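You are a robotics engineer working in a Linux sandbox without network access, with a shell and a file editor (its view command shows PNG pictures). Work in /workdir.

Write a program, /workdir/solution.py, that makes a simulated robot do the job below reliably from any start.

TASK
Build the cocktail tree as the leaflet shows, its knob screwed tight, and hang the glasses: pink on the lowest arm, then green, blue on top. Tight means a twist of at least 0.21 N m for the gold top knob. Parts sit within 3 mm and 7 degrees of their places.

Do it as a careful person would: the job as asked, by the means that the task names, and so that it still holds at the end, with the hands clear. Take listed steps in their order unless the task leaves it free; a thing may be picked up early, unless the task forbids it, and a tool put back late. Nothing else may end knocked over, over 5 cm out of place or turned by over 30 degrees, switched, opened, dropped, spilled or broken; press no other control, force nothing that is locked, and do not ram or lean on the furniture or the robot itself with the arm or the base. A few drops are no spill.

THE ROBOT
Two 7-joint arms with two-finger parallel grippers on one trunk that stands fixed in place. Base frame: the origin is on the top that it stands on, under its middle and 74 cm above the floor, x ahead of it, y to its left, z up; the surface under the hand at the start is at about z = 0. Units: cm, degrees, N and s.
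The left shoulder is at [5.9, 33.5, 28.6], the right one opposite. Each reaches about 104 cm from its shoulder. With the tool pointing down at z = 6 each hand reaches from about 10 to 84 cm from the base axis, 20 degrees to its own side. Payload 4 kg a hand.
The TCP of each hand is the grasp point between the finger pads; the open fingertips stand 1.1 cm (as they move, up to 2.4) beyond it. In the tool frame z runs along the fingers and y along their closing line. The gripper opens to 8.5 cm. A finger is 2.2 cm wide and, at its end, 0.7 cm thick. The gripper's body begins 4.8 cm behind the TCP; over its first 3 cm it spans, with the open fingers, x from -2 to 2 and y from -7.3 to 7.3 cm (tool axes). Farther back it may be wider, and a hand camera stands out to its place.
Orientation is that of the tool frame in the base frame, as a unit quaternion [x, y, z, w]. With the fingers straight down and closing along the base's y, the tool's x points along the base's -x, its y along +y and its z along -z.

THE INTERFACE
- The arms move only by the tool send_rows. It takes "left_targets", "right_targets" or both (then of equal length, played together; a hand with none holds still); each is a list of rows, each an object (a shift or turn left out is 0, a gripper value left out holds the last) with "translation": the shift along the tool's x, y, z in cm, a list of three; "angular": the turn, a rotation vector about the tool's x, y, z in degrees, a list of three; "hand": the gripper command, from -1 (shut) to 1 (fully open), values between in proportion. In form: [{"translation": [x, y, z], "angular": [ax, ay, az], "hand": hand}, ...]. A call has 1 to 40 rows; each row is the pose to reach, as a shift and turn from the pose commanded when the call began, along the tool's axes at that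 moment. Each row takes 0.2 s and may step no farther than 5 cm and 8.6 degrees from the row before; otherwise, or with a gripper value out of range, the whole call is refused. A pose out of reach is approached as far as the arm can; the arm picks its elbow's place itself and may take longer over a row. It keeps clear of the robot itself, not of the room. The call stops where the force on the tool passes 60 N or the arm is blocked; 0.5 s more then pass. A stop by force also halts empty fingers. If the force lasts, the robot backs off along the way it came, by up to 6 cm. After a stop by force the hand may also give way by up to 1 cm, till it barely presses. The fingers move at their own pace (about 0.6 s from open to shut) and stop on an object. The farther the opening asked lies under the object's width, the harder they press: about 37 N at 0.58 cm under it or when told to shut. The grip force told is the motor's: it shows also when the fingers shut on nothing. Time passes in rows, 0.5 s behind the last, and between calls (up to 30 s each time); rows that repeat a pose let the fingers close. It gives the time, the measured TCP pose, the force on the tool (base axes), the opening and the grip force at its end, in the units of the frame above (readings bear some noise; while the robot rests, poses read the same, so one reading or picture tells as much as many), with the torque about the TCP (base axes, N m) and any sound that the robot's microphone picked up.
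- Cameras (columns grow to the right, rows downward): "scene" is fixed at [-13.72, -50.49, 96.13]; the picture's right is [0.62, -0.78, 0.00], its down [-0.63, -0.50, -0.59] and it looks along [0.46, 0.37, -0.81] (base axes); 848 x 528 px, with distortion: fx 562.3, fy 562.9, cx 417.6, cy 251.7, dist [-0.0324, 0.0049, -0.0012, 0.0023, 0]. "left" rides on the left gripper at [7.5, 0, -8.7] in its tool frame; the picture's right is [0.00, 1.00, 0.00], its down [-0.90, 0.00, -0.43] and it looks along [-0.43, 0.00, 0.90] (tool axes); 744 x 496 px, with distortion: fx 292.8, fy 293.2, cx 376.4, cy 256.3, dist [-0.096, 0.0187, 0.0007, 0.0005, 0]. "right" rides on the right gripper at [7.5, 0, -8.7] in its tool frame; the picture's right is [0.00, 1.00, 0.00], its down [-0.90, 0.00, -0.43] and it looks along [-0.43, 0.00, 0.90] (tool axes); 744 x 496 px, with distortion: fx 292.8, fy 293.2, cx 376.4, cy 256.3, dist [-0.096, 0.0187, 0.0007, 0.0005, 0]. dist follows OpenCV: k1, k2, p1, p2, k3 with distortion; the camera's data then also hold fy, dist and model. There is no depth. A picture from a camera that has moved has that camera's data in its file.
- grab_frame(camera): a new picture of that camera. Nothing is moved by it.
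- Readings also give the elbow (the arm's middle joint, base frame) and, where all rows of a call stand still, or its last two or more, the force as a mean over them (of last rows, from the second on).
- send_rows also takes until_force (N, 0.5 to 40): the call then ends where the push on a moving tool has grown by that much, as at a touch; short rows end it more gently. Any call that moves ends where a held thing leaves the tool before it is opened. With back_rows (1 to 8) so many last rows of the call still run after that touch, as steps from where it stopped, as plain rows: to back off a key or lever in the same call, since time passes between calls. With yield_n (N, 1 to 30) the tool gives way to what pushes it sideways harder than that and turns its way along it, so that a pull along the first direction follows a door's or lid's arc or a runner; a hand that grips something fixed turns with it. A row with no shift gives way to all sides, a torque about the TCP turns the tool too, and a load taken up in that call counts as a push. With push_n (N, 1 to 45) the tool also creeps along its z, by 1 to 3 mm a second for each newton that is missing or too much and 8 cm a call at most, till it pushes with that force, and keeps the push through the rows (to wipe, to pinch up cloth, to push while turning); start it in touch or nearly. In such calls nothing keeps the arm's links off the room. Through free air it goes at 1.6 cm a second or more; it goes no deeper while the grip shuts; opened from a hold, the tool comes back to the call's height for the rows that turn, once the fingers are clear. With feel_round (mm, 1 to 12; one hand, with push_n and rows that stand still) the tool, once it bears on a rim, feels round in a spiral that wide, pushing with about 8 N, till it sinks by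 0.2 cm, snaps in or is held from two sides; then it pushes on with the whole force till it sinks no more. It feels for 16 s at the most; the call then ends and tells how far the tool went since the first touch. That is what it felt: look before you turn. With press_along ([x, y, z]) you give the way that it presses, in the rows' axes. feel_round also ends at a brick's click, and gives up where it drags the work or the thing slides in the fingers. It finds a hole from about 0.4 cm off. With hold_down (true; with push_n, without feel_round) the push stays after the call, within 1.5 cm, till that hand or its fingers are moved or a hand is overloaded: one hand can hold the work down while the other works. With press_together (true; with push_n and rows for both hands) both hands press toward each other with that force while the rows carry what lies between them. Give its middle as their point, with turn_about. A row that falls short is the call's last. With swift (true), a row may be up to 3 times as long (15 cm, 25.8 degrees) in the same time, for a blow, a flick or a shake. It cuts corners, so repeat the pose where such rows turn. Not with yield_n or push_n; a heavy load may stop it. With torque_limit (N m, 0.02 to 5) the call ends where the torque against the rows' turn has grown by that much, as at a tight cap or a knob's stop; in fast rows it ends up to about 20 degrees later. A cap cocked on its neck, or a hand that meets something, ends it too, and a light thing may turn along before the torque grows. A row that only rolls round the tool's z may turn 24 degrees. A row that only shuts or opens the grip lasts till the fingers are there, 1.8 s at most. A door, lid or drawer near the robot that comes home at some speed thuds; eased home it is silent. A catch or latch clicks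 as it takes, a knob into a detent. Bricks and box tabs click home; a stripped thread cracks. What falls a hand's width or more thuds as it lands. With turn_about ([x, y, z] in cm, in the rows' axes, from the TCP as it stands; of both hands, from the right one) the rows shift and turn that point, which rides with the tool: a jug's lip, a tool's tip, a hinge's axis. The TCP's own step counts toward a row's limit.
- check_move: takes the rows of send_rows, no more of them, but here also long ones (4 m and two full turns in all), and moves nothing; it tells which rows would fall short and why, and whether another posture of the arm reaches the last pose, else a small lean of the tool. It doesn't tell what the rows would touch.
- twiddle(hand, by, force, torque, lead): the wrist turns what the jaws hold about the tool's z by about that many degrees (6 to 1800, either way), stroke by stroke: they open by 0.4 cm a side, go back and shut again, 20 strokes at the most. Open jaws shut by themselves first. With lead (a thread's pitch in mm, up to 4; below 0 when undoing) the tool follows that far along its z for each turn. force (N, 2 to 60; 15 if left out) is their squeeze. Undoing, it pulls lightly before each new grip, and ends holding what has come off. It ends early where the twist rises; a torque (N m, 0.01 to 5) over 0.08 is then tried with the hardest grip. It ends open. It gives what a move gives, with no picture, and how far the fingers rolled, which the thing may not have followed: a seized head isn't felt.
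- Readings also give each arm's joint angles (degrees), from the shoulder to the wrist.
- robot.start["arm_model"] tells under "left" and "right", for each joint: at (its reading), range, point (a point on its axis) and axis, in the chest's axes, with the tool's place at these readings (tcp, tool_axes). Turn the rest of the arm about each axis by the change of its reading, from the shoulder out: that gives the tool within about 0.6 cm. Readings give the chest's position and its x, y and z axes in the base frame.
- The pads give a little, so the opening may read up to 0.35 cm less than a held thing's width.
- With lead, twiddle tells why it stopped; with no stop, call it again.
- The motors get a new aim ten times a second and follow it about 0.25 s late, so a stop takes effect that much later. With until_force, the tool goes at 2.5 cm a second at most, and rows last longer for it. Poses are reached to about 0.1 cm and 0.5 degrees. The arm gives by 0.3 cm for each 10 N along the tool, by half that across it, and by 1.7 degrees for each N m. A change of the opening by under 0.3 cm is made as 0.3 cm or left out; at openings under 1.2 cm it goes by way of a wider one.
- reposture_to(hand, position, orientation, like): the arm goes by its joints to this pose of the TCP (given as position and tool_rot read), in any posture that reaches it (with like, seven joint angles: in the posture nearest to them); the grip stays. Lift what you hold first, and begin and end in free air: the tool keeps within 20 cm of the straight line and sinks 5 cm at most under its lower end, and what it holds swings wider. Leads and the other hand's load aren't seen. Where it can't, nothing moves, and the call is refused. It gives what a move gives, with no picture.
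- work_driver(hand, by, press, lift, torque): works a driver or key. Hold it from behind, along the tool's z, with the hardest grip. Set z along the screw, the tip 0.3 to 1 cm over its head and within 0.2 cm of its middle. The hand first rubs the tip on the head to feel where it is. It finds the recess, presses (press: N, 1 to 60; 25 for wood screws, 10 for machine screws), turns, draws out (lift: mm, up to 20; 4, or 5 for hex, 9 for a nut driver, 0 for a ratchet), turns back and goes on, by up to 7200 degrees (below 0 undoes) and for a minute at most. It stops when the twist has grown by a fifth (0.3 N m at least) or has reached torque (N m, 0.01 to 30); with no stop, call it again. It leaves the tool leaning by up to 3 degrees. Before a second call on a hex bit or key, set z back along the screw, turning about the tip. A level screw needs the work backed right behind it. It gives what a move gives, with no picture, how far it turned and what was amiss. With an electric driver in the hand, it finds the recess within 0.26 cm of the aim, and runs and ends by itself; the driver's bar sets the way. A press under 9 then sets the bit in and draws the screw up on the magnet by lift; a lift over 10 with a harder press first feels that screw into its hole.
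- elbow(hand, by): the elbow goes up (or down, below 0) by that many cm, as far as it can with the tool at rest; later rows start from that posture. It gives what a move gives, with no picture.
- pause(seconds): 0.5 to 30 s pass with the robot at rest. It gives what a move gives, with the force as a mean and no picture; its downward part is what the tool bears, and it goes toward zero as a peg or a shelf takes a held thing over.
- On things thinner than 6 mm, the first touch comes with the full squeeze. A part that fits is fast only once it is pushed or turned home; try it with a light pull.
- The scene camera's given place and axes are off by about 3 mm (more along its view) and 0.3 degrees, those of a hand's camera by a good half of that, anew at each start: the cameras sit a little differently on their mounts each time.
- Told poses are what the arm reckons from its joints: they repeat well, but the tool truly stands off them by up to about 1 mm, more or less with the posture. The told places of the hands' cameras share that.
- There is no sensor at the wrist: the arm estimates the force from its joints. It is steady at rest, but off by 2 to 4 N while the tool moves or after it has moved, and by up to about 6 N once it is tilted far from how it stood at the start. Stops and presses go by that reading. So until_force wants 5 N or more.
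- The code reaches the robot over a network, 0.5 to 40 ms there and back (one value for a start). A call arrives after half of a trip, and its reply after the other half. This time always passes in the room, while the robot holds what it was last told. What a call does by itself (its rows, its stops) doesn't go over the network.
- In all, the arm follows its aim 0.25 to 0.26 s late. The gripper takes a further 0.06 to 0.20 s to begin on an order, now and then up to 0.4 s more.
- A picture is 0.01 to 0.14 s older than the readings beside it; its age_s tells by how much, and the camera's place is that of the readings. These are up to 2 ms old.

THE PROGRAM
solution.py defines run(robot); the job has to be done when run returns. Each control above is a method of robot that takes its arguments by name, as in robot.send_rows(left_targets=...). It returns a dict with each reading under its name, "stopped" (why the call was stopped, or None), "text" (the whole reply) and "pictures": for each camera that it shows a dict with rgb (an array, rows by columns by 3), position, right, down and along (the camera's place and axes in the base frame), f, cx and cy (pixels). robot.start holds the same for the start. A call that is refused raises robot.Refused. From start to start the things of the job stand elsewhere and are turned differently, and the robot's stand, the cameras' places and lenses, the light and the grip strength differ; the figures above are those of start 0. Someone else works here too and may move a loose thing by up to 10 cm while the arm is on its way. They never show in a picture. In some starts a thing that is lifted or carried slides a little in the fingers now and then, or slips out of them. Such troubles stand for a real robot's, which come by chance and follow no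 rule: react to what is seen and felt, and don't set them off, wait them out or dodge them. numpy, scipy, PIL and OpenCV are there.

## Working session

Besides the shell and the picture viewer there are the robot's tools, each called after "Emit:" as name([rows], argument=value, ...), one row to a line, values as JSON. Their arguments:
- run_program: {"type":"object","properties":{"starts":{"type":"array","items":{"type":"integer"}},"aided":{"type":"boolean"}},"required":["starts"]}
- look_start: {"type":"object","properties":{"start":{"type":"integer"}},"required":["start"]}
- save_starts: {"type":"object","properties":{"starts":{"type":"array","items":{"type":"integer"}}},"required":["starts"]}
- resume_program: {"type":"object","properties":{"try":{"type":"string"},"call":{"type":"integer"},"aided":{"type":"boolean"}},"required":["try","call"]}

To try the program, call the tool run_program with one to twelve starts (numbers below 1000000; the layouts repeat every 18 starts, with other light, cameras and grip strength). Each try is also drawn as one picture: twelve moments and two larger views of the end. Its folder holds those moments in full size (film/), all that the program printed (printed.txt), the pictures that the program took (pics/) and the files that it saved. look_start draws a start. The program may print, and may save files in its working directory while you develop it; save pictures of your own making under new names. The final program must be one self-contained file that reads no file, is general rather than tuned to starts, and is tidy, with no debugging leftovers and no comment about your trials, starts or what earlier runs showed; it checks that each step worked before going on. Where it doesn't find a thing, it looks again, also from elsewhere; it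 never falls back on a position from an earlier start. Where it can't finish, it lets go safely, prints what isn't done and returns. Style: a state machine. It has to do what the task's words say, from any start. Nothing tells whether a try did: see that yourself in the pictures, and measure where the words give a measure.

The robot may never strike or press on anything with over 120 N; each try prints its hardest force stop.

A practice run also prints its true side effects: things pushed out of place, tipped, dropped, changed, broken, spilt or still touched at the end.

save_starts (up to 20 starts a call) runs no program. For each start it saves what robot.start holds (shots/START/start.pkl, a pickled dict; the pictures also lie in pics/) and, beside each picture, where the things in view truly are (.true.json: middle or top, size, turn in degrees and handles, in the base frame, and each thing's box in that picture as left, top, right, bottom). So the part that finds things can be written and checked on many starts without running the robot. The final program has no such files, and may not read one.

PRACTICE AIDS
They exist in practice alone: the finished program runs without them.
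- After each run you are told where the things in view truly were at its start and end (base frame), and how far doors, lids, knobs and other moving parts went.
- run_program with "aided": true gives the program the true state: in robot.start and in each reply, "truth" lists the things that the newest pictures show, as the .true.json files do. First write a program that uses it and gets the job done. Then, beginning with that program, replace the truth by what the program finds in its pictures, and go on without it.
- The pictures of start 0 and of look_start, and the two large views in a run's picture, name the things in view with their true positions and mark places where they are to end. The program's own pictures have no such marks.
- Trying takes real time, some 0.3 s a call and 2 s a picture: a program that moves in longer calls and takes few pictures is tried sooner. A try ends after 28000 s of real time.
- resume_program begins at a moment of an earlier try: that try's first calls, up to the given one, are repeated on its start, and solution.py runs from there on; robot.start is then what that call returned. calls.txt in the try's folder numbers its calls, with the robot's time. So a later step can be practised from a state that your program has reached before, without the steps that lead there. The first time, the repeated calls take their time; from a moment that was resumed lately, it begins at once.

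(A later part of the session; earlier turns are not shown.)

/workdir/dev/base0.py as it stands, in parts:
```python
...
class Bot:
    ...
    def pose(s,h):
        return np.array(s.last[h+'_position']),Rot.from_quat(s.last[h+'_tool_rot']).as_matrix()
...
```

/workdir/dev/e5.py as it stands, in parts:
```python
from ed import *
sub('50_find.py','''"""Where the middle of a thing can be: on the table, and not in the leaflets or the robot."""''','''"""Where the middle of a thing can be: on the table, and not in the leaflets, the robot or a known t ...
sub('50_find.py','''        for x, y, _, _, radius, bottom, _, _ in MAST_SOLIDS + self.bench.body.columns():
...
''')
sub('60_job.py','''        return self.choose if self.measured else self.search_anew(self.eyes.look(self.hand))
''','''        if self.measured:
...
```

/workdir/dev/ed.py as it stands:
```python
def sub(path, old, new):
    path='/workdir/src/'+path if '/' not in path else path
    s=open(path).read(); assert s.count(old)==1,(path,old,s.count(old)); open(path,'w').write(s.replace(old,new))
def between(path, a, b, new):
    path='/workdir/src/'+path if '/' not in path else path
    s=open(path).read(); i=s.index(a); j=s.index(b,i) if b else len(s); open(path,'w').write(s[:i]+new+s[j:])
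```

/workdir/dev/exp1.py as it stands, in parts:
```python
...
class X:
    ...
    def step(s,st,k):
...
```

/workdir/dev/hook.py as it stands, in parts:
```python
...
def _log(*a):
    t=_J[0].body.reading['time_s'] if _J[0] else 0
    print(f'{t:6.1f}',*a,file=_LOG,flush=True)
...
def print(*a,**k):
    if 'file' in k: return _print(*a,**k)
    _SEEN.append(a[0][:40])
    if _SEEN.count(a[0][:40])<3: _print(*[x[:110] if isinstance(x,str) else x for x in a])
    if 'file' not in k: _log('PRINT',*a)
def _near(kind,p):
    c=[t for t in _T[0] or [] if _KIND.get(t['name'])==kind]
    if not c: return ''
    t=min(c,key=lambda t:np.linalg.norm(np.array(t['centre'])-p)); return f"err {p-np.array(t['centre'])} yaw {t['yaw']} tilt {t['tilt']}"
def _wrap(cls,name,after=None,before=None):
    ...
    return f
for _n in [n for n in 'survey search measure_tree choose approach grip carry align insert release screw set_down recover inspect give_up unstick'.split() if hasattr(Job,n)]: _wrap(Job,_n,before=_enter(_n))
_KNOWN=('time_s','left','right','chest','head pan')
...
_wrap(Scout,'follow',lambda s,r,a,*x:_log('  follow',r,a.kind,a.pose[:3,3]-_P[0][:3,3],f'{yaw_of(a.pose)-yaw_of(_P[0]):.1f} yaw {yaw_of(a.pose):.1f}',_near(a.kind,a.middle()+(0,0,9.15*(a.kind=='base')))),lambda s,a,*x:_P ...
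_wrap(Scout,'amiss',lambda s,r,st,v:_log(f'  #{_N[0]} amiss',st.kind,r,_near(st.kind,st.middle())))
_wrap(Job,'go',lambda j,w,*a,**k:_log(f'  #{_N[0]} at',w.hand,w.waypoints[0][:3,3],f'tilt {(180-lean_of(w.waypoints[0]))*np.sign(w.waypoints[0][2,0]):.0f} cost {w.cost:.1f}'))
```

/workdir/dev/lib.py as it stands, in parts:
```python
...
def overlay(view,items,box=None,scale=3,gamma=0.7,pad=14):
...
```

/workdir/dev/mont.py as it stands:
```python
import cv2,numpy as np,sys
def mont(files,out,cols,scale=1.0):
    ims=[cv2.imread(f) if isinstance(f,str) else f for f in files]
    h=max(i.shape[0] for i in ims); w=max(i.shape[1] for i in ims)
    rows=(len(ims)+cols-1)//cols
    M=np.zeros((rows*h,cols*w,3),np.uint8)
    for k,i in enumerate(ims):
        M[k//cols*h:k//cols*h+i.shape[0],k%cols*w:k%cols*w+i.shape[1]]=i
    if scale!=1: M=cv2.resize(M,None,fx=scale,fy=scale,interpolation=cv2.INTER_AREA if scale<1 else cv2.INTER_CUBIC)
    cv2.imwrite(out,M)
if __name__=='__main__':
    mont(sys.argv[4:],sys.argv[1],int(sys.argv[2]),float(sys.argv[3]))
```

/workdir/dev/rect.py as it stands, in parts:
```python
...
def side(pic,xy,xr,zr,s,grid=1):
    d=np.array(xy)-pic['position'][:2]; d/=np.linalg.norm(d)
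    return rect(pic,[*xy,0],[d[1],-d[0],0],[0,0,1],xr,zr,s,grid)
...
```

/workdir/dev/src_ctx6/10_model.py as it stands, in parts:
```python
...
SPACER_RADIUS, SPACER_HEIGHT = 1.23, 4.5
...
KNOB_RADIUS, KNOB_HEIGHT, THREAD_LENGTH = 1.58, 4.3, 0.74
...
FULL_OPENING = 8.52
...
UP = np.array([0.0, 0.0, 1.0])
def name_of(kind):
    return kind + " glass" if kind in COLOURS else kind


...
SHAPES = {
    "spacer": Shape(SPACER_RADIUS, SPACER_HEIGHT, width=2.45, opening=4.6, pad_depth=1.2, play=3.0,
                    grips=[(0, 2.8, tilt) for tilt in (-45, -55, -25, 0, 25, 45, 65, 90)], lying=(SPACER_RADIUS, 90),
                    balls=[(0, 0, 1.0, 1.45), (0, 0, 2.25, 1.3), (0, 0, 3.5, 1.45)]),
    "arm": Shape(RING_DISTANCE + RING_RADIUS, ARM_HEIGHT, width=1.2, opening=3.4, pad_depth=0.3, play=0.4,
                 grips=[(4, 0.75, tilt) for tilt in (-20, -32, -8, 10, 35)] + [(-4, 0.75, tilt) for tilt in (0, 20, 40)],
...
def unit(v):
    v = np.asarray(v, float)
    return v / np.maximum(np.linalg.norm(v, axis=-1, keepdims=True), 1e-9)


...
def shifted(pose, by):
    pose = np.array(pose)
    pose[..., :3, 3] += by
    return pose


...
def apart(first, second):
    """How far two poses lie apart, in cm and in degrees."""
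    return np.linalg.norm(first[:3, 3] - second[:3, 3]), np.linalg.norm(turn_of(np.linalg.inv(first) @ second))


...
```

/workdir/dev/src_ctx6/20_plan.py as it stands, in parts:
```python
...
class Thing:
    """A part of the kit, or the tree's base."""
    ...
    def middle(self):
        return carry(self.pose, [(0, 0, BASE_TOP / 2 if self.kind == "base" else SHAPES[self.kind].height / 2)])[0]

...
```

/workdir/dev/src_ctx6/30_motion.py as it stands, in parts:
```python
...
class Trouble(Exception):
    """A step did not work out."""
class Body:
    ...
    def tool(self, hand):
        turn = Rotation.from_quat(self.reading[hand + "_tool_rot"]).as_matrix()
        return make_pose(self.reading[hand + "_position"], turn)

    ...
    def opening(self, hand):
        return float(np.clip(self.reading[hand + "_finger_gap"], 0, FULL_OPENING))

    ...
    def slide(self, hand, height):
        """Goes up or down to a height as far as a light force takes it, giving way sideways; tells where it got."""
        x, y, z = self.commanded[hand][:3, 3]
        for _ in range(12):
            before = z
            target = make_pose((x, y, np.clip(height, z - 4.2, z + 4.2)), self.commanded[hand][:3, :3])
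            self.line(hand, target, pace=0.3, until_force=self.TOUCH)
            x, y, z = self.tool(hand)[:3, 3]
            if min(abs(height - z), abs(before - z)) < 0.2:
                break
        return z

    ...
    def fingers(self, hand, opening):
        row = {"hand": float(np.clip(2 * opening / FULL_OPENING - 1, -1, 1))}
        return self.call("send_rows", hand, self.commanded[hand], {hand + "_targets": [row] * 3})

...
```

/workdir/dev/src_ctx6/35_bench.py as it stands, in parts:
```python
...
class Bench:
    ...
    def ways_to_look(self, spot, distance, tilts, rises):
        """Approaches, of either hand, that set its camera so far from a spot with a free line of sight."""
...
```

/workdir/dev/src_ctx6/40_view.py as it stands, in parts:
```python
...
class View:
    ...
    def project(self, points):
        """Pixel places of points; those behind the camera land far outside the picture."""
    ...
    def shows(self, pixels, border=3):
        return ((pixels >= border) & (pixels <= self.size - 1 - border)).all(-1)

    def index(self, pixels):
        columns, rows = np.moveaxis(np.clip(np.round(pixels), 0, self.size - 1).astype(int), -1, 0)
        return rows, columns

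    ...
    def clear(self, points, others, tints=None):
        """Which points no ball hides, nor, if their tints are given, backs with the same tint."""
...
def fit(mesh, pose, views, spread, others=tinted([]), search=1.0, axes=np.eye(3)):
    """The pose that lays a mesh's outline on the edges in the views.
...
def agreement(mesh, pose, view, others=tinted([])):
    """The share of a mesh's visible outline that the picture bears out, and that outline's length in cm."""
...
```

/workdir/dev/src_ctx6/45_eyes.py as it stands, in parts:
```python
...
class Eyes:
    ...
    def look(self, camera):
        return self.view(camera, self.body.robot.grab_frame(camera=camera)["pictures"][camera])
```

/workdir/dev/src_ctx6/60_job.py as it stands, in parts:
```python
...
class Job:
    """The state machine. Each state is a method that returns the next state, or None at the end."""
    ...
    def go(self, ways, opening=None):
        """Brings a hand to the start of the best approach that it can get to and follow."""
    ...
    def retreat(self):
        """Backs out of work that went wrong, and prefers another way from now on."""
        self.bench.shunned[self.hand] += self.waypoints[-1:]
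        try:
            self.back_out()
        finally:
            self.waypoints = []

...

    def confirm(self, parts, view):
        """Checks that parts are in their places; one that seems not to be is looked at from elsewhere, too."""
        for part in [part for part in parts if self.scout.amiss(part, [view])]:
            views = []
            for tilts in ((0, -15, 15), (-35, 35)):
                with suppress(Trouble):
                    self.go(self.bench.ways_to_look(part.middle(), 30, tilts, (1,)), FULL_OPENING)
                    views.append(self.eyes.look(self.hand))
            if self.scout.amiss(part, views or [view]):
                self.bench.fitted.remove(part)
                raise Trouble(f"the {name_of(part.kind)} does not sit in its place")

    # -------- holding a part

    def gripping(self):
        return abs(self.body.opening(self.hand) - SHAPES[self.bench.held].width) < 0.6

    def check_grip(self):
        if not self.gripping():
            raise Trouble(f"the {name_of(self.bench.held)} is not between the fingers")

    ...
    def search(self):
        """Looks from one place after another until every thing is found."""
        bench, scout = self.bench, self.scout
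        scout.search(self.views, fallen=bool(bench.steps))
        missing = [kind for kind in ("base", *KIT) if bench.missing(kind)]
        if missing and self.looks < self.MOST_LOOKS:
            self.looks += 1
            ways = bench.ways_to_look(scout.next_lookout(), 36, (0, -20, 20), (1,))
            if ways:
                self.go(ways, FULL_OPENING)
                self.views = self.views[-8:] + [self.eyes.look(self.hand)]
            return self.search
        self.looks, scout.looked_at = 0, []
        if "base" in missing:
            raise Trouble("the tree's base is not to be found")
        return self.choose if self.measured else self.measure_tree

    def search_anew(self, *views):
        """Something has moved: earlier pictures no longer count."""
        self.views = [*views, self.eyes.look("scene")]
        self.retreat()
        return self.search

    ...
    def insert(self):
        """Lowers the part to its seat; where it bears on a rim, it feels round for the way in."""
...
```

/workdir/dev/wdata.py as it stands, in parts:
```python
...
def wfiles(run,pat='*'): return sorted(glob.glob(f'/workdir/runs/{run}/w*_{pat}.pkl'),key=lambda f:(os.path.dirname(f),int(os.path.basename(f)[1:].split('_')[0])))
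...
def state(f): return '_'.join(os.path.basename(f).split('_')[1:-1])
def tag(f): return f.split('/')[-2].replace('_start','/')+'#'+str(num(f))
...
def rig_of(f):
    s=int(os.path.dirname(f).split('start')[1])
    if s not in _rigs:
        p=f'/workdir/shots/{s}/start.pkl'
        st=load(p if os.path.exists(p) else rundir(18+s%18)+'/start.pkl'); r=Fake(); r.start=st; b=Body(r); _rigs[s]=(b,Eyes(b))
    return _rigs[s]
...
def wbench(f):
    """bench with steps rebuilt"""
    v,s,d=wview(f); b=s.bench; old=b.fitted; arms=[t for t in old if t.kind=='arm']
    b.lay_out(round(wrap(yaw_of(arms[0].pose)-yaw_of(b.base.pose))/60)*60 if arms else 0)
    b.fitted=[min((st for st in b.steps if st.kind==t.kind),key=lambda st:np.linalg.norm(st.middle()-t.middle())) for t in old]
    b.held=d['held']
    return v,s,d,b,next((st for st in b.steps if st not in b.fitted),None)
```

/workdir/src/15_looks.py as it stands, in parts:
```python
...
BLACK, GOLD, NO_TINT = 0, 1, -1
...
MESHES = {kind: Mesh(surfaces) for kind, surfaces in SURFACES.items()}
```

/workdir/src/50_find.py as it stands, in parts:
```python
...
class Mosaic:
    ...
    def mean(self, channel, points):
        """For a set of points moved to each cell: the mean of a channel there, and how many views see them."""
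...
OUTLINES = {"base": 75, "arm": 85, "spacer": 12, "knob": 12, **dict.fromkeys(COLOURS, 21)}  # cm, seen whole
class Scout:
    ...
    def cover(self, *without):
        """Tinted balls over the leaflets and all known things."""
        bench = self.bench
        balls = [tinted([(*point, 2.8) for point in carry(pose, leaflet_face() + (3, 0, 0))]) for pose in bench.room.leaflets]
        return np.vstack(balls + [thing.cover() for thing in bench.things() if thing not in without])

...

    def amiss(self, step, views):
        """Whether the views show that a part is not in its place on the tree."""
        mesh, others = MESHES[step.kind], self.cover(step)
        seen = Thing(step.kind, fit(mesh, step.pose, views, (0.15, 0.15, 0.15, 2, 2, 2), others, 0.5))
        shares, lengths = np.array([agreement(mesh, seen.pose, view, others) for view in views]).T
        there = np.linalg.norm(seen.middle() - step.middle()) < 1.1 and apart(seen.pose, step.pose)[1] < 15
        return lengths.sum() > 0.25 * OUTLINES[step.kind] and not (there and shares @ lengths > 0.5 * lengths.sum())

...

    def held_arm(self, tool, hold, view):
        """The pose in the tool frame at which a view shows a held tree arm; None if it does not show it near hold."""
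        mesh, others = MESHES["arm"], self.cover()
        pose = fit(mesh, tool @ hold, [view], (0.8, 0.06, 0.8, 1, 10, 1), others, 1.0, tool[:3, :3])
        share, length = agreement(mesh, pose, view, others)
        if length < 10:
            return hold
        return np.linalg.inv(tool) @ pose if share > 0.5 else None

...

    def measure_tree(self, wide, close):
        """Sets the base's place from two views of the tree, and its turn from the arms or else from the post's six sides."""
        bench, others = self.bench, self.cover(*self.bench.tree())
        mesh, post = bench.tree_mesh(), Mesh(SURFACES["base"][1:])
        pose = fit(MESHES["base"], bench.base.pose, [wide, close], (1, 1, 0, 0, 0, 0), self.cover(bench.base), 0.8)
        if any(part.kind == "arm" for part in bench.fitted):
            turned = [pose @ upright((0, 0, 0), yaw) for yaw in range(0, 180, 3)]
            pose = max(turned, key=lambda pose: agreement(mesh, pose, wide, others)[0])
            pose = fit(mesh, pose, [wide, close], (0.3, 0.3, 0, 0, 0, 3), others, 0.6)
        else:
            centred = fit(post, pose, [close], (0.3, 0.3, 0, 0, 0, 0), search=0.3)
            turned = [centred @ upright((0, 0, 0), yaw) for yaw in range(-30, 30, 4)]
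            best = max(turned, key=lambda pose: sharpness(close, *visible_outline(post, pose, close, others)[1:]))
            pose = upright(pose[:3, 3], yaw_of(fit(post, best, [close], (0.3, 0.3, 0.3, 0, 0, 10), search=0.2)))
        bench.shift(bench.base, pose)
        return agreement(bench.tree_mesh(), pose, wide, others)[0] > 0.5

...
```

```bash
cd /workdir && cp dev/src_ctx6/15_looks.py src/ && cp dev/src_ctx6/50_find.py src/ && python3 - <<'E'
import sys; sys.path.insert(0,'dev')
from ed import *
between('50_find.py','    def amiss(self','    def held_arm(','''    def seated(self, step, views):
        """Whether the views show a part in its place on the tree; None if they show too little of that place."""
        if step.kind == "spacer":
            return self.sleeved(step, views)
        mesh, others = MESHES[step.kind], self.cover(step)
        guess = shifted(step.pose, UP * THREAD_LENGTH * (step.kind == "knob"))      # a knob is not yet screwed down
        seen = Thing(step.kind, fit(mesh, guess, views, (0.15, 0.15, 0.15, 2, 2, 2), others, 0.5))
        shares, lengths = np.array([agreement(mesh, seen.pose, view, others) for view in views]).T
        there = np.linalg.norm(seen.middle() - step.middle()) < 1.1 and apart(seen.pose, step.pose)[1] < 15
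        self.last = lengths.sum() / OUTLINES[step.kind], shares @ lengths / (lengths.sum() + 1e-9) * there
        if lengths.sum() < 0.25 * OUTLINES[step.kind]:
            return None
        return bool(there and shares @ lengths > 0.5 * lengths.sum())

    def sleeved(self, step, views):
        """Whether the gold post shows black at a spacer's place; None if the views do not show that place."""
        others, blackness = self.cover(step, self.bench.base), []
        for view in views:
            toward = unit(view.origin - step.middle())
            points = step.middle() + SPACER_RADIUS * unit(toward * (1, 1, 0)) + np.outer(np.linspace(-0.5, 1.7, 12), UP)
            pixels = view.project(points)
            seen = view.index(pixels[view.shows(pixels) & view.clear(points, others) & (toward[2] < 0.97)])
            blackness += (view.looks[BLACK][seen] > view.looks[GOLD][seen]).tolist()
        self.last = len(blackness) / 20, np.mean(blackness or [0])
        return bool(np.mean(blackness) > 0.5) if len(blackness) > 5 else None

''')
E
cat > dev/y1.py <<'E'
from wdata import *
import collections
res=collections.defaultdict(list)
for run in sorted(glob.glob('/workdir/runs/024_start*')):
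    run=os.path.basename(run)
    for f in wfiles(run):
        st=state(f)
        if st not in('release','align','inspect','choose') : continue
        v,s,d,b,nxt=wbench(f)
        if st=='align':
            b.loose.append(Thing(d['held'],rig_of(f)[0].tool(d['cam'])@d['hold']))
        if nxt is not None:
            s.seated(nxt,[v]); res[nxt.kind+str(b.steps.index(nxt) if nxt.kind=='spacer' else ''),'empty','scene' if d['cam']=='scene' else 'hand'].append(s.last)
        if b.fitted and st!='align':
            last=max(b.fitted,key=b.steps.index); b.fitted.remove(last)
            s.seated(last,[v]); res[last.kind+str(b.steps.index(last) if last.kind=='spacer' else ''),'full','scene' if d['cam']=='scene' else 'hand'].append(s.last)
for k in sorted(res):
    a=np.array(res[k]); ok=a[a[:,0]>0.25]
    print(k,len(a),len(ok),np.round(np.percentile(ok[:,1],[0,10,50,90,100]),2) if len(ok) else '')
E
cd dev && time python3 y1.py
```

```text
('arm', 'empty', 'hand') 108 82 [0.   0.   0.02 0.08 0.17]
('arm', 'empty', 'scene') 38 30 [0.   0.02 0.05 0.28 0.42]
('arm', 'full', 'hand') 36 36 [0.78 0.94 0.99 1.   1.  ]
('arm', 'full', 'scene') 37 30 [0.6  0.65 1.   1.   1.  ]
('blue', 'empty', 'hand') 72 63 [0.   0.   0.   0.01 0.11]
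('blue', 'empty', 'scene') 24 21 [0.   0.   0.   0.   0.06]
('blue', 'full', 'hand') 36 36 [0.7  0.73 0.86 0.95 0.99]
('blue', 'full', 'scene') 12 11 [0.84 0.92 0.95 0.98 1.  ]
('green', 'empty', 'hand') 72 64 [0.   0.   0.   0.01 0.07]
('green', 'empty', 'scene') 25 14 [0. 0. 0. 0. 0.]
('green', 'full', 'hand') 24 24 [0.77 0.81 0.93 1.   1.  ]
('green', 'full', 'scene') 25 17 [0.62 0.84 0.96 0.99 1.  ]
('knob', 'empty', 'hand') 36 34 [0.   0.   0.27 0.72 0.92]
('knob', 'empty', 'scene') 12 7 [0.   0.03 0.12 0.4  0.57]
('knob', 'full', 'scene') 12 7 [0.33 0.34 0.71 1.   1.  ]
('pink', 'empty', 'hand') 60 60 [0.   0.   0.   0.04 0.07]
('pink', 'empty', 'scene') 24 18 [0.   0.   0.   0.   0.03]
('pink', 'full', 'hand') 24 24 [0.73 0.73 0.76 0.96 1.  ]
('pink', 'full', 'scene') 24 17 [0.59 0.85 0.95 1.   1.  ]
('spacer0', 'empty', 'hand') 24 0 
('spacer0', 'empty', 'scene') 13 10 [0. 0. 0. 0. 0.]
('spacer0', 'full', 'hand') 12 0 
('spacer0', 'full', 'scene') 13 10 [1. 1. 1. 1. 1.]
('spacer2', 'empty', 'hand') 36 36 [0. 0. 0. 0. 0.]
('spacer2', 'empty', 'scene') 12 9 [0. 0. 0. 0. 0.]
('spacer2', 'full', 'hand') 12 12 [0.42 0.52 1.   1.   1.  ]
('spacer2', 'full', 'scene') 13 11 [1. 1. 1. 1. 1.]
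('spacer4', 'empty', 'hand') 36 36 [0. 0. 0. 0. 0.]
('spacer4', 'empty', 'scene') 13 9 [0. 0. 0. 0. 0.]
('spacer4', 'full', 'hand') 12 12 [0.17 1.   1.   1.   1.  ]
('spacer4', 'full', 'scene') 12 10 [0.67 0.97 1.   1.   1.  ]
real	0m37.298s
user	0m34.379s
sys	0m3.719s
```

```bash
cd /workdir && cat > dev/y2.py <<'E'
from wdata import *
from mont import mont
ims=[]
for run in sorted(glob.glob('/workdir/runs/024_start*')):
    run=os.path.basename(run)
    for f in wfiles(run):
        st=state(f)
        if st not in('release','align','choose') : continue
        v,s,d,b,nxt=wbench(f)
        if nxt is not None and nxt.kind=='knob':
            if st=='align': b.loose.append(Thing(d['held'],rig_of(f)[0].tool(d['cam'])@d['hold']))
            s.seated(nxt,[v])
            if s.last[1]>0.35 and s.last[0]>0.25: print(tag(f),st,np.round(s.last,2)); ims.append(overlay(v,[(MESHES['knob'],shifted(nxt.pose,UP*0.74))],scale=260)) if len(ims)<6 else 0
        if b.fitted and st=='release':
            last=max(b.fitted,key=b.steps.index); b.fitted.remove(last)
            if last.kind=='spacer' and s.seated(last,[v]) is not None and s.last[1]<0.9: print(tag(f),'spacer',s.last); ims.append(overlay(v,[(MESHES['spacer'],last.pose)],scale=260))
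mont(ims,'/tmp/m.png',5)
E
cd dev && python3 y2.py
```

```text
024/36#238 align [0.35 0.91]
024/37#138 spacer (0.6, np.float64(0.6666666666666666))
024/38#172 spacer (0.6, np.float64(0.16666666666666666))
024/38#204 release [0.46 0.37]
024/38#221 align [0.48 0.64]
024/38#223 align [0.38 0.8 ]
024/39#220 align [0.52 0.35]
024/39#222 align [0.45 0.64]
024/40#114 spacer (0.6, np.float64(0.8333333333333334))
024/40#219 align [0.5  0.39]
024/41#234 release [0.39 0.52]
024/41#235 choose [0.77 0.57]
024/41#251 align [0.49 0.37]
024/41#253 align [0.42 0.76]
024/44#118 spacer (0.6, np.float64(0.4166666666666667))
024/44#225 align [0.25 0.92]
024/45#254 align [0.42 0.57]
024/46#112 spacer (0.6, np.float64(0.5))
024/46#216 align [0.73 0.36]
024/46#218 align [0.51 0.63]
```

View /tmp/m.png

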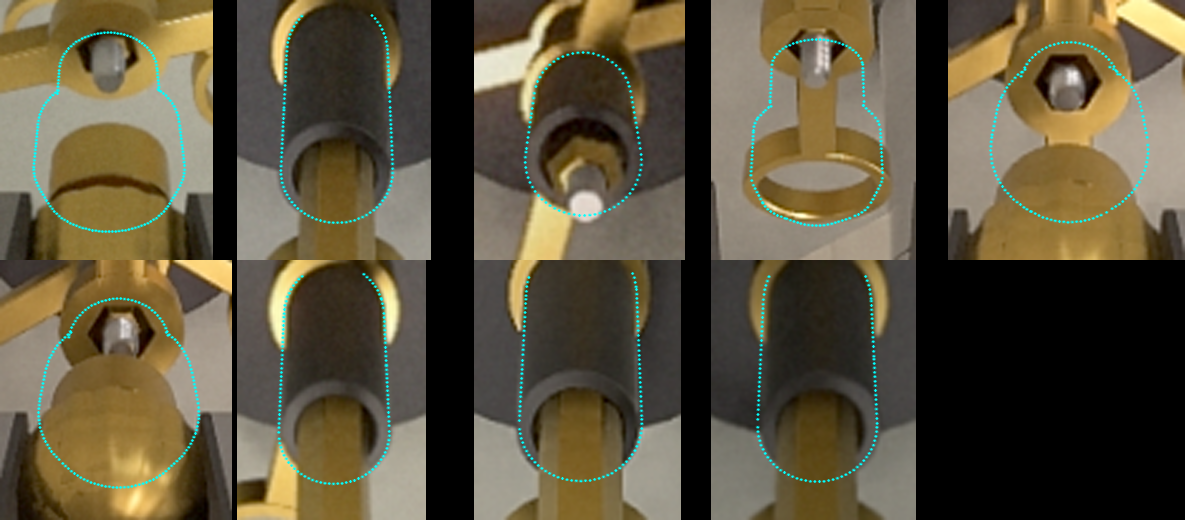

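```bash
cd /workdir && cat > dev/y3.py <<'E'
from wdata import *
import collections
res=collections.defaultdict(list)
def probe(s,step,view):
    others=s.cover(step,s.bench.base); toward = unit(view.origin - step.middle())
    points = step.middle() + SPACER_RADIUS * unit(toward * (1, 1, 0)) + np.outer(np.linspace(-0.5, 1.7, 12), UP)
    pixels = view.project(points)
    seen = view.index(pixels[view.shows(pixels) & view.clear(points, others) & (toward[2] < 0.97)])
    if len(seen[0])<6: return None
    return np.median(view.brightness[seen]),np.median(view.looks[GOLD][seen])/255,np.median(view.looks[BLACK][seen])/255
for run in sorted(glob.glob('/workdir/runs/02[14]_start*')):
    run=os.path.basename(run)
    for f in wfiles(run):
        st=state(f)
        if st not in('release','align','choose','measure_tree') : continue
        try: v,s,d,b,nxt=wbench(f)
        except Exception as e: continue
        cam='scene' if d['cam']=='scene' else 'hand'
        if nxt is not None and nxt.kind=='spacer':
            r=probe(s,nxt,v)
            if r: res['empty',cam].append(r)
        if b.fitted and st!='align':
            last=max(b.fitted,key=b.steps.index)
            if last.kind=='spacer':
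                r=probe(s,last,v)
                if r: res['full',cam].append(r)
for k in sorted(res):
    a=np.array(res[k]); print(k,len(a)); print(np.round(np.percentile(a,[0,2,10,50,90,98,100],axis=0).T,2))
E
cd dev && python3 y3.py
```

```text
('empty', 'hand') 93
[[0.21 0.22 0.26 0.38 0.53 0.65 0.77]
 [1.   1.   1.   1.   1.   1.   1.  ]
 [0.   0.   0.   0.   0.   0.   0.  ]]
('empty', 'scene') 43
[[0.12 0.14 0.19 0.43 0.53 0.56 0.57]
 [1.   1.   1.   1.   1.   1.   1.  ]
 [0.   0.   0.   0.   0.   0.   0.  ]]
('full', 'hand') 29
[[0.13 0.14 0.15 0.2  0.24 0.25 0.27]
 [0.   0.   0.   0.   0.46 0.68 0.84]
 [0.16 0.32 0.49 0.97 1.   1.   1.  ]]
('full', 'scene') 43
[[0.06 0.1  0.12 0.18 0.23 0.24 0.24]
 [0.   0.   0.   0.   0.   0.2  0.35]
 [0.65 0.8  0.98 1.   1.   1.   1.  ]]
```

```bash
cd /workdir && python3 - <<'E'
import sys; sys.path.insert(0,'dev')
from ed import *
between('50_find.py','    def seated(self','    def held_arm(','''    def seated(self, step, views):
        """Whether the views show a part in its place on the tree; None if they show too little of that place."""
        if step.kind == "spacer":
            return self.sleeved(step, views)
        mesh, others = MESHES[step.kind], self.cover(step)
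        guess = shifted(step.pose, UP * THREAD_LENGTH * (step.kind == "knob"))      # before it is screwed down
        seen = Thing(step.kind, fit(mesh, guess, views, (0.15, 0.15, 0.15, 2, 2, 2), others, 0.5))
        shares, lengths = np.array([agreement(mesh, seen.pose, view, others) for view in views]).T
        there = np.linalg.norm(seen.middle() - step.middle()) < 1.1 and apart(seen.pose, step.pose)[1] < 15
        if lengths.sum() < 0.25 * OUTLINES[step.kind]:
            return None
        return bool(there and shares @ lengths > 0.5 * lengths.sum())

    def sleeved(self, step, views):
        """Whether the post's gold is covered at a spacer's place; None if no view shows that place from the side."""
        others, gold = self.cover(step, self.bench.base), []
        for view in views:
            toward = unit(view.origin - step.middle())
            points = step.middle() + SPACER_RADIUS * unit(toward * (1, 1, 0)) + np.outer(np.linspace(-0.5, 1.7, 12), UP)
            pixels = view.project(points)
            seen = view.shows(pixels) & view.clear(points, others) & (toward[2] < 0.97)
            gold += view.looks[GOLD][view.index(pixels[seen])].tolist()
        return bool(np.median(gold) < 0.9 * 255) if len(gold) > 5 else None

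''')
between('60_job.py','    def confirm(self','    # -------- holding a part','''    def look_at(self, part):
        """Views of a place on the tree, from above and from a slant."""
        views = []
        for tilts in ((0, -15, 15), (-35, 35)):
            with suppress(Trouble):
                self.go(self.bench.ways_to_look(part.middle(), 30, tilts, (1,)), FULL_OPENING)
                views.append(self.eyes.look(self.hand))
        return views or [self.eyes.look(self.hand)]

    def confirm(self, parts, view):
        """Checks that parts are in their places; one that seems not to be is looked at from elsewhere, too."""
        for part in [part for part in parts if self.scout.seated(part, [view]) is False]:
            if self.scout.seated(part, self.look_at(part)) is False:
                self.bench.fitted.remove(part)
                raise Trouble(f"the {name_of(part.kind)} does not sit in its place")

''')
sub('60_job.py','''            self.looks += 1
            ways = bench''','''            self.looks += 1
            if self.looks == 1 and not self.measured and self.step and self.step.kind in missing:
                return self.search_tree
            ways = bench''')
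sub('60_job.py','''    def search_anew(self, *views):''','''    def search_tree(self):
        """After a setback: looks whether the missing part has dropped into its place."""
        step, views = self.step, self.look_at(self.step)
        if step not in self.bench.fitted and self.scout.seated(step, views):
            print(f"The {name_of(step.kind)} has dropped into its place.")
            self.bench.fitted.append(step)
        self.views += views
        self.retreat()
        return self.search

    def search_anew(self, *views):''')
sub('30_motion.py','''        x, y, z = self.commanded[hand][:3, 3]
        for _ in range(12):''','''        (x, y, z), opening = self.commanded[hand][:3, 3], self.opening(hand)
        for _ in range(12):''')
sub('30_motion.py','''abs(before - z)) < 0.2:''','''abs(before - z)) < 0.2 or abs(self.opening(hand) - opening) > 0.6:''')
sub('dev/hook.py',"_wrap(Scout,'amiss',lambda s,r,st,v:_log(f'  #{_N[0]} amiss'","_wrap(Scout,'seated',lambda s,r,st,v:_log(f'  #{_N[0]} seated'")
sub('dev/hook.py',"'survey search measure_tree","'survey search search_tree measure_tree")
E
cat > dev/stressC.py <<'E'
# ======== stress: drop parts over and on the tree
_done=[]; _insert=Job.insert; _rng=[None]
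def _drop(self):
    k=self.bench.held; b=self.body; h=self.hand
    if _rng[0] is None: _rng[0]=np.random.default_rng(int(abs(self.bench.base.pose[0,3])*1000))
    R=_rng[0]
    if self.step not in _done:
        _done.append(self.step)
        hover,seat=b.commanded[h][2,3],self.waypoints[-1][2,3]
        z=R.uniform(seat+1.2,hover-2.5) if R.random()<0.35 and hover-seat>4 else R.uniform(hover-3,hover+1.5)
        b.slide(h,z)
        b.fingers(h,min(SHAPES[k].width+1.0,8.5)); b.fingers(h,0)
        t=b.reading.get('truth') or b.robot.grab_frame(camera='scene').get('truth'); _T[0]=t
        _log('  STRESS dropped',k,f'at {z-seat:.1f} over seat, {z-hover:.1f} over hover',_near(k,self.step.middle()))
        self.check_grip()
    return _insert(self)
Job.insert=_drop
E
dev/build.sh dev/hook.py dev/stressC.py
```

```text
2047 solution.py
```

Emit:
run_program(starts=[59,1,4,8], aided=true)

```text
start 59: the program ran to its end; ended at 1188 s after 707 calls; force stops 0; side effects: none; picture: runs/029_start59/film.png
truly, at the start (base frame, cm): tree base middle [29.6, 31.8, 10.3], turned -14.0 degrees; short black spacer middle [25.4, 9.4, 2.3], turned 11.0 degrees; gold tree arm middle [7.7, 50.1, 0.6], turned -64.0 degrees; pink tasting glass middle [44.7, 31.2, 3.3], turned 20.0 degrees; pink tasting glass middle [56.4, 17.0, 3.3], turned -84.0 degrees; short black spacer middle [39.4, -11.9, 2.3], turned -77.0 degrees; gold tree arm middle [29.2, 63.3, 0.6], turned 101.0 degrees; green tasting glass middle [17.7, 14.2, 3.3], turned 72.0 degrees; green tasting glass middle [46.9, -3.3, 3.3], turned -176.0 degrees; short black spacer middle [5.6, 13.4, 2.3], turned -32.0 degrees; gold tree arm middle [40.1, 60.6, 0.6], turned -80.0 degrees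; blue tasting glass middle [8.0, 6.8, 3.3], turned 174.0 degrees; blue tasting glass middle [33.5, 13.4, 3.3], turned 124.0 degrees; gold top knob middle [35.6, -1.4, 2.2], turned -20.0 degrees; leaflet middle [57.7, 62.3, 13.3], turned -86.0 degrees
truly, at the end (base frame, cm): tree base middle [29.6, 31.8, 10.3], turned -14.0 degrees; short black spacer middle [29.7, 31.8, 10.3], turned -22.0 degrees; gold tree arm middle [29.6, 31.8, 18.9], turned 164.0 degrees; pink tasting glass middle [24.0, 25.4, 8.6], turned -56.0 degrees; pink tasting glass middle [35.2, 38.3, 8.6], turned 42.0 degrees; short black spacer middle [29.6, 31.8, 4.6], turned -47.0 degrees; gold tree arm middle [29.6, 31.8, 7.5], turned 49.0 degrees; green tasting glass middle [31.5, 23.4, 14.3], turned 17.0 degrees; green tasting glass middle [27.6, 40.0, 14.3], turned 85.0 degrees; short black spacer middle [29.6, 31.9, 16.0], turned 106.0 degrees; gold tree arm middle [29.6, 31.8, 13.2], turned -77.0 degrees; blue tasting glass middle [21.5, 34.1, 20.0], turned 95.0 degrees; blue tasting glass middle [37.8, 29.3, 20.0], turned 94.0 degrees; gold top knob middle [29.6, 31.8, 21.6], turned 1.0 degrees
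Setback: the spacer is not between the fingers.
The spacer has dropped into its place.
A part is no longer where it was.
Setback: the arm is not between the fingers.
The arm has dropped into its place.
Setback: the spacer is not between the fingers.
The spacer has dropped into its place.
Setback: the left hand was stopped: stopped in row 2 (left hand): the held thing left the tool; the commanded 
Setback: the arm is not between the fingers.
The arm has dropped into its place.
Setback: the knob is not between the fingers.
The knob has dropped into its place.
Setback: the pink glass is not between the fingers.
The pink glass has dropped into its place.
Setback: the green glass is not between the fingers.
The green glass has dropped into its place.
Setback: the green glass is not between the fingers.
The green glass has dropped into its place.
Setback: the blue glass is not between the fingers.
The blue glass has dropped into its place.
Setback: the blue glass is not between the fingers.
The blue glass has dropped into its place.
The tree is built, its knob is tight and the glasses hang.

start 1: the program ran to its end; ended at 1063 s after 656 calls; force stops 0; side effects: none; picture: runs/029_start1/film.png
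truly, at the start (base frame, cm): tree base middle [26.5, 45.5, 10.3], turned -85.0 degrees; short black spacer middle [27.1, 57.3, 2.3], turned 172.0 degrees; gold tree arm middle [7.0, 59.3, 0.6], turned -132.0 degrees; pink tasting glass middle [18.3, 30.7, 3.3], turned -10.0 degrees; pink tasting glass middle [33.1, 17.4, 3.3], turned -33.0 degrees; short black spacer middle [5.9, 46.0, 2.3], turned 11.0 degrees; gold tree arm middle [24.5, 75.4, 0.6], turned -78.0 degrees; green tasting glass middle [11.5, 21.1, 3.3], turned 141.0 degrees; green tasting glass middle [52.2, 35.4, 3.3], turned 101.0 degrees; short black spacer middle [39.8, 43.2, 2.3], turned -93.0 degrees; gold tree arm middle [36.6, 71.7, 0.6], turned -87.0 degrees; blue tasting glass middle [23.7, 16.8, 3.3], turned -164.0 degrees; blue tasting glass middle [56.5, 17.1, 3.3], turned 130.0 degrees; gold top knob middle [36.3, 25.3, 2.2], turned -124.0 degrees; leaflet middle [53.9, -28.0, 13.3], turned -90.0 degrees
truly, at the end (base frame, cm): tree base middle [26.5, 45.5, 10.3], turned -85.0 degrees; short black spacer middle [26.5, 45.6, 4.6], turned 135.0 degrees; gold tree arm middle [26.5, 45.5, 18.9], turned -144.0 degrees; pink tasting glass middle [25.7, 53.9, 8.6], turned 132.0 degrees; pink tasting glass middle [27.2, 37.0, 8.6], turned -84.0 degrees; short black spacer middle [26.5, 45.5, 16.0], turned 18.0 degrees; gold tree arm middle [26.5, 45.5, 7.5], turned -85.0 degrees; green tasting glass middle [34.4, 42.4, 14.3], turned 132.0 degrees; green tasting glass middle [18.6, 48.7, 14.3], turned 96.0 degrees; short black spacer middle [26.4, 45.5, 10.3], turned -83.0 degrees; gold tree arm middle [26.5, 45.5, 13.2], turned -22.0 degrees; blue tasting glass middle [33.4, 50.6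, 20.0], turned -129.0 degrees; blue tasting glass middle [19.5, 40.6, 20.0], turned -10.0 degrees; gold top knob middle [26.5, 45.5, 21.6], turned -162.0 degrees
Setback: the spacer is not between the fingers.
The spacer has dropped into its place.
Setback: the arm is not between the fingers.
The arm has dropped into its place.
Setback: the spacer is not between the fingers.
The spacer has dropped into its place.
Setback: the arm is not between the fingers.
The arm has dropped into its place.
Setback: the knob is not between the fingers.
The knob has dropped into its place.
Setback: the pink glass is not between the fingers.
The pink glass has dropped into its place.
Setback: the green glass is not between the fingers.
The green glass has dropped into its place.
Setback: the green glass is not between the fingers.
The green glass has dropped into its place.
Setback: the blue glass is not between the fingers.
The blue glass has dropped into its place.
The tree is built, its knob is tight and the glasses hang.

start 4: the program ran to its end; ended at 1167 s after 709 calls; force stops 0; side effects: none; picture: runs/029_start4/film.png
truly, at the start (base frame, cm): tree base middle [36.6, 22.9, 10.3], turned 101.0 degrees; short black spacer middle [38.2, 6.6, 2.3], turned 79.0 degrees; gold tree arm middle [17.1, 52.3, 0.6], turned 108.0 degrees; pink tasting glass middle [19.5, 32.7, 3.3], turned 18.0 degrees; pink tasting glass middle [32.0, -6.6, 3.3], turned 53.0 degrees; short black spacer middle [42.7, -7.9, 2.3], turned -113.0 degrees; gold tree arm middle [30.4, 47.9, 0.6], turned -82.0 degrees; green tasting glass middle [12.8, 13.4, 3.3], turned 149.0 degrees; green tasting glass middle [18.6, -3.2, 3.3], turned 35.0 degrees; short black spacer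 middle [43.6, 5.0, 2.3], turned -129.0 degrees; gold tree arm middle [41.8, 46.5, 0.6], turned 90.0 degrees; blue tasting glass middle [43.7, -27.3, 3.3], turned 93.0 degrees; blue tasting glass middle [18.8, -15.0, 3.3], turned 175.0 degrees; gold top knob middle [27.2, -16.4, 2.2], turned -94.0 degrees; leaflet middle [58.9, 57.6, 13.3], turned -89.0 degrees
truly, at the end (base frame, cm): tree base middle [36.6, 22.9, 10.3], turned 101.0 degrees; gold tree arm middle [36.6, 22.9, 13.2], turned -79.0 degrees; pink tasting glass middle [30.2, 17.3, 8.6], turned -150.0 degrees; pink tasting glass middle [43.1, 28.5, 8.6], turned 60.0 degrees; short black spacer middle [36.6, 22.9, 16.0], turned -101.0 degrees; gold tree arm middle [36.6, 22.9, 7.5], turned -139.0 degrees; green tasting glass middle [38.3, 14.4, 14.3], turned 102.0 degrees; green tasting glass middle [34.8, 31.2, 14.3], turned 169.0 degrees; short black spacer middle [36.6, 22.9, 10.3], turned -117.0 degrees; gold tree arm middle [36.6, 22.9, 18.9], turned -20.0 degrees; blue tasting glass middle [44.5, 19.9, 20.0], turned -154.0 degrees; blue tasting glass middle [28.6, 25.6, 20.0], turned 79.0 degrees; gold top knob middle [36.6, 22.9, 21.6], turned -123.0 degrees
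Setback: the spacer is not between the fingers.
The spacer has dropped into its place.
A part is no longer where it was.
Setback: the arm is not between the fingers.
The arm has dropped into its place.
Setback: the spacer is not between the fingers.
The spacer has dropped into its place.
Setback: the arm is not between the fingers.
The arm has dropped into its place.
Setback: the knob does not go down to its seat.
Setback: the left hand was stopped: stopped in row 1 (left hand): the held thing left the tool; the commanded 
Setback: no knob is in sight and within reach.
The knob has dropped into its place.
Setback: the pink glass is not between the fingers.
The pink glass has dropped into its place.
Setback: the green glass is not between the fingers.
The green glass has dropped into its place.
Setback: the green glass is not between the fingers.
The green glass has dropped into its place.
Setback: the blue glass is not between the fingers.
The blue glass has dropped into its place.
The tree is built, its knob is tight and the glasses hang.

start 8: the program ran to its end; ended at 910 s after 601 calls; force stops 0; side effects: none; picture: runs/029_start8/film.png
truly, at the start (base frame, cm): tree base middle [48.3, -16.7, 10.3], turned -85.0 degrees; short black spacer middle [32.4, -3.8, 2.3], turned 101.0 degrees; gold tree arm middle [12.7, 13.9, 0.6], turned 76.0 degrees; pink tasting glass middle [25.2, -5.0, 3.3], turned 4.0 degrees; pink tasting glass middle [10.0, -6.2, 3.3], turned -89.0 degrees; short black spacer middle [45.6, -39.5, 2.3], turned 39.0 degrees; gold tree arm middle [23.6, 14.0, 0.6], turned 83.0 degrees; green tasting glass middle [29.4, -32.3, 3.3], turned 41.0 degrees; green tasting glass middle [18.4, -45.6, 3.3], turned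 75.0 degrees; short black spacer middle [30.0, -17.8, 2.3], turned 126.0 degrees; gold tree arm middle [34.8, 17.4, 0.6], turned -93.0 degrees; blue tasting glass middle [14.7, -26.1, 3.3], turned 74.0 degrees; blue tasting glass middle [60.1, -38.5, 3.3], turned 86.0 degrees; gold top knob middle [39.2, -32.2, 2.2], turned 141.0 degrees; leaflet middle [58.7, 22.0, 13.3], turned -93.0 degrees
truly, at the end (base frame, cm): tree base middle [48.3, -16.7, 10.3], turned -85.0 degrees; short black spacer middle [48.3, -16.7, 10.3], turned 156.0 degrees; gold tree arm middle [48.3, -16.7, 18.9], turned 33.0 degrees; pink tasting glass middle [47.7, -8.3, 8.6], turned 47.0 degrees; pink tasting glass middle [49.0, -25.2, 8.6], turned -174.0 degrees; short black spacer middle [48.3, -16.6, 16.0], turned 61.0 degrees; gold tree arm middle [48.3, -16.7, 7.5], turned 94.0 degrees; green tasting glass middle [40.6, -12.9, 14.3], turned -152.0 degrees; green tasting glass middle [56.1, -20.5, 14.3], turned 34.0 degrees; short black spacer middle [48.3, -16.7, 4.6], turned -175.0 degrees; gold tree arm middle [48.3, -16.7, 13.2], turned 154.0 degrees; blue tasting glass middle [55.5, -12.2, 20.0], turned 139.0 degrees; blue tasting glass middle [41.2, -21.2, 20.0], turned 108.0 degrees; gold top knob middle [48.3, -16.7, 21.6], turned 107.0 degrees
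Setback: the spacer is not between the fingers.
The spacer has dropped into its place.
Setback: the arm is not between the fingers.
The arm has dropped into its place.
Setback: the spacer is not between the fingers.
The spacer has dropped into its place.
Setback: the arm is not between the fingers.
The arm has dropped into its place.
Setback: the knob is not between the fingers.
The knob has dropped into its place.
Setback: the pink glass is not between the fingers.
The pink glass has dropped into its place.
Setback: the pink glass is not between the fingers.
The pink glass has dropped into its place.
Setback: the green glass is not between the fingers.
The green glass has dropped into its place.
Setback: the blue glass is not between the fingers.
The blue glass has dropped into its place.
The tree is built, its knob is tight and the glasses hang.
```

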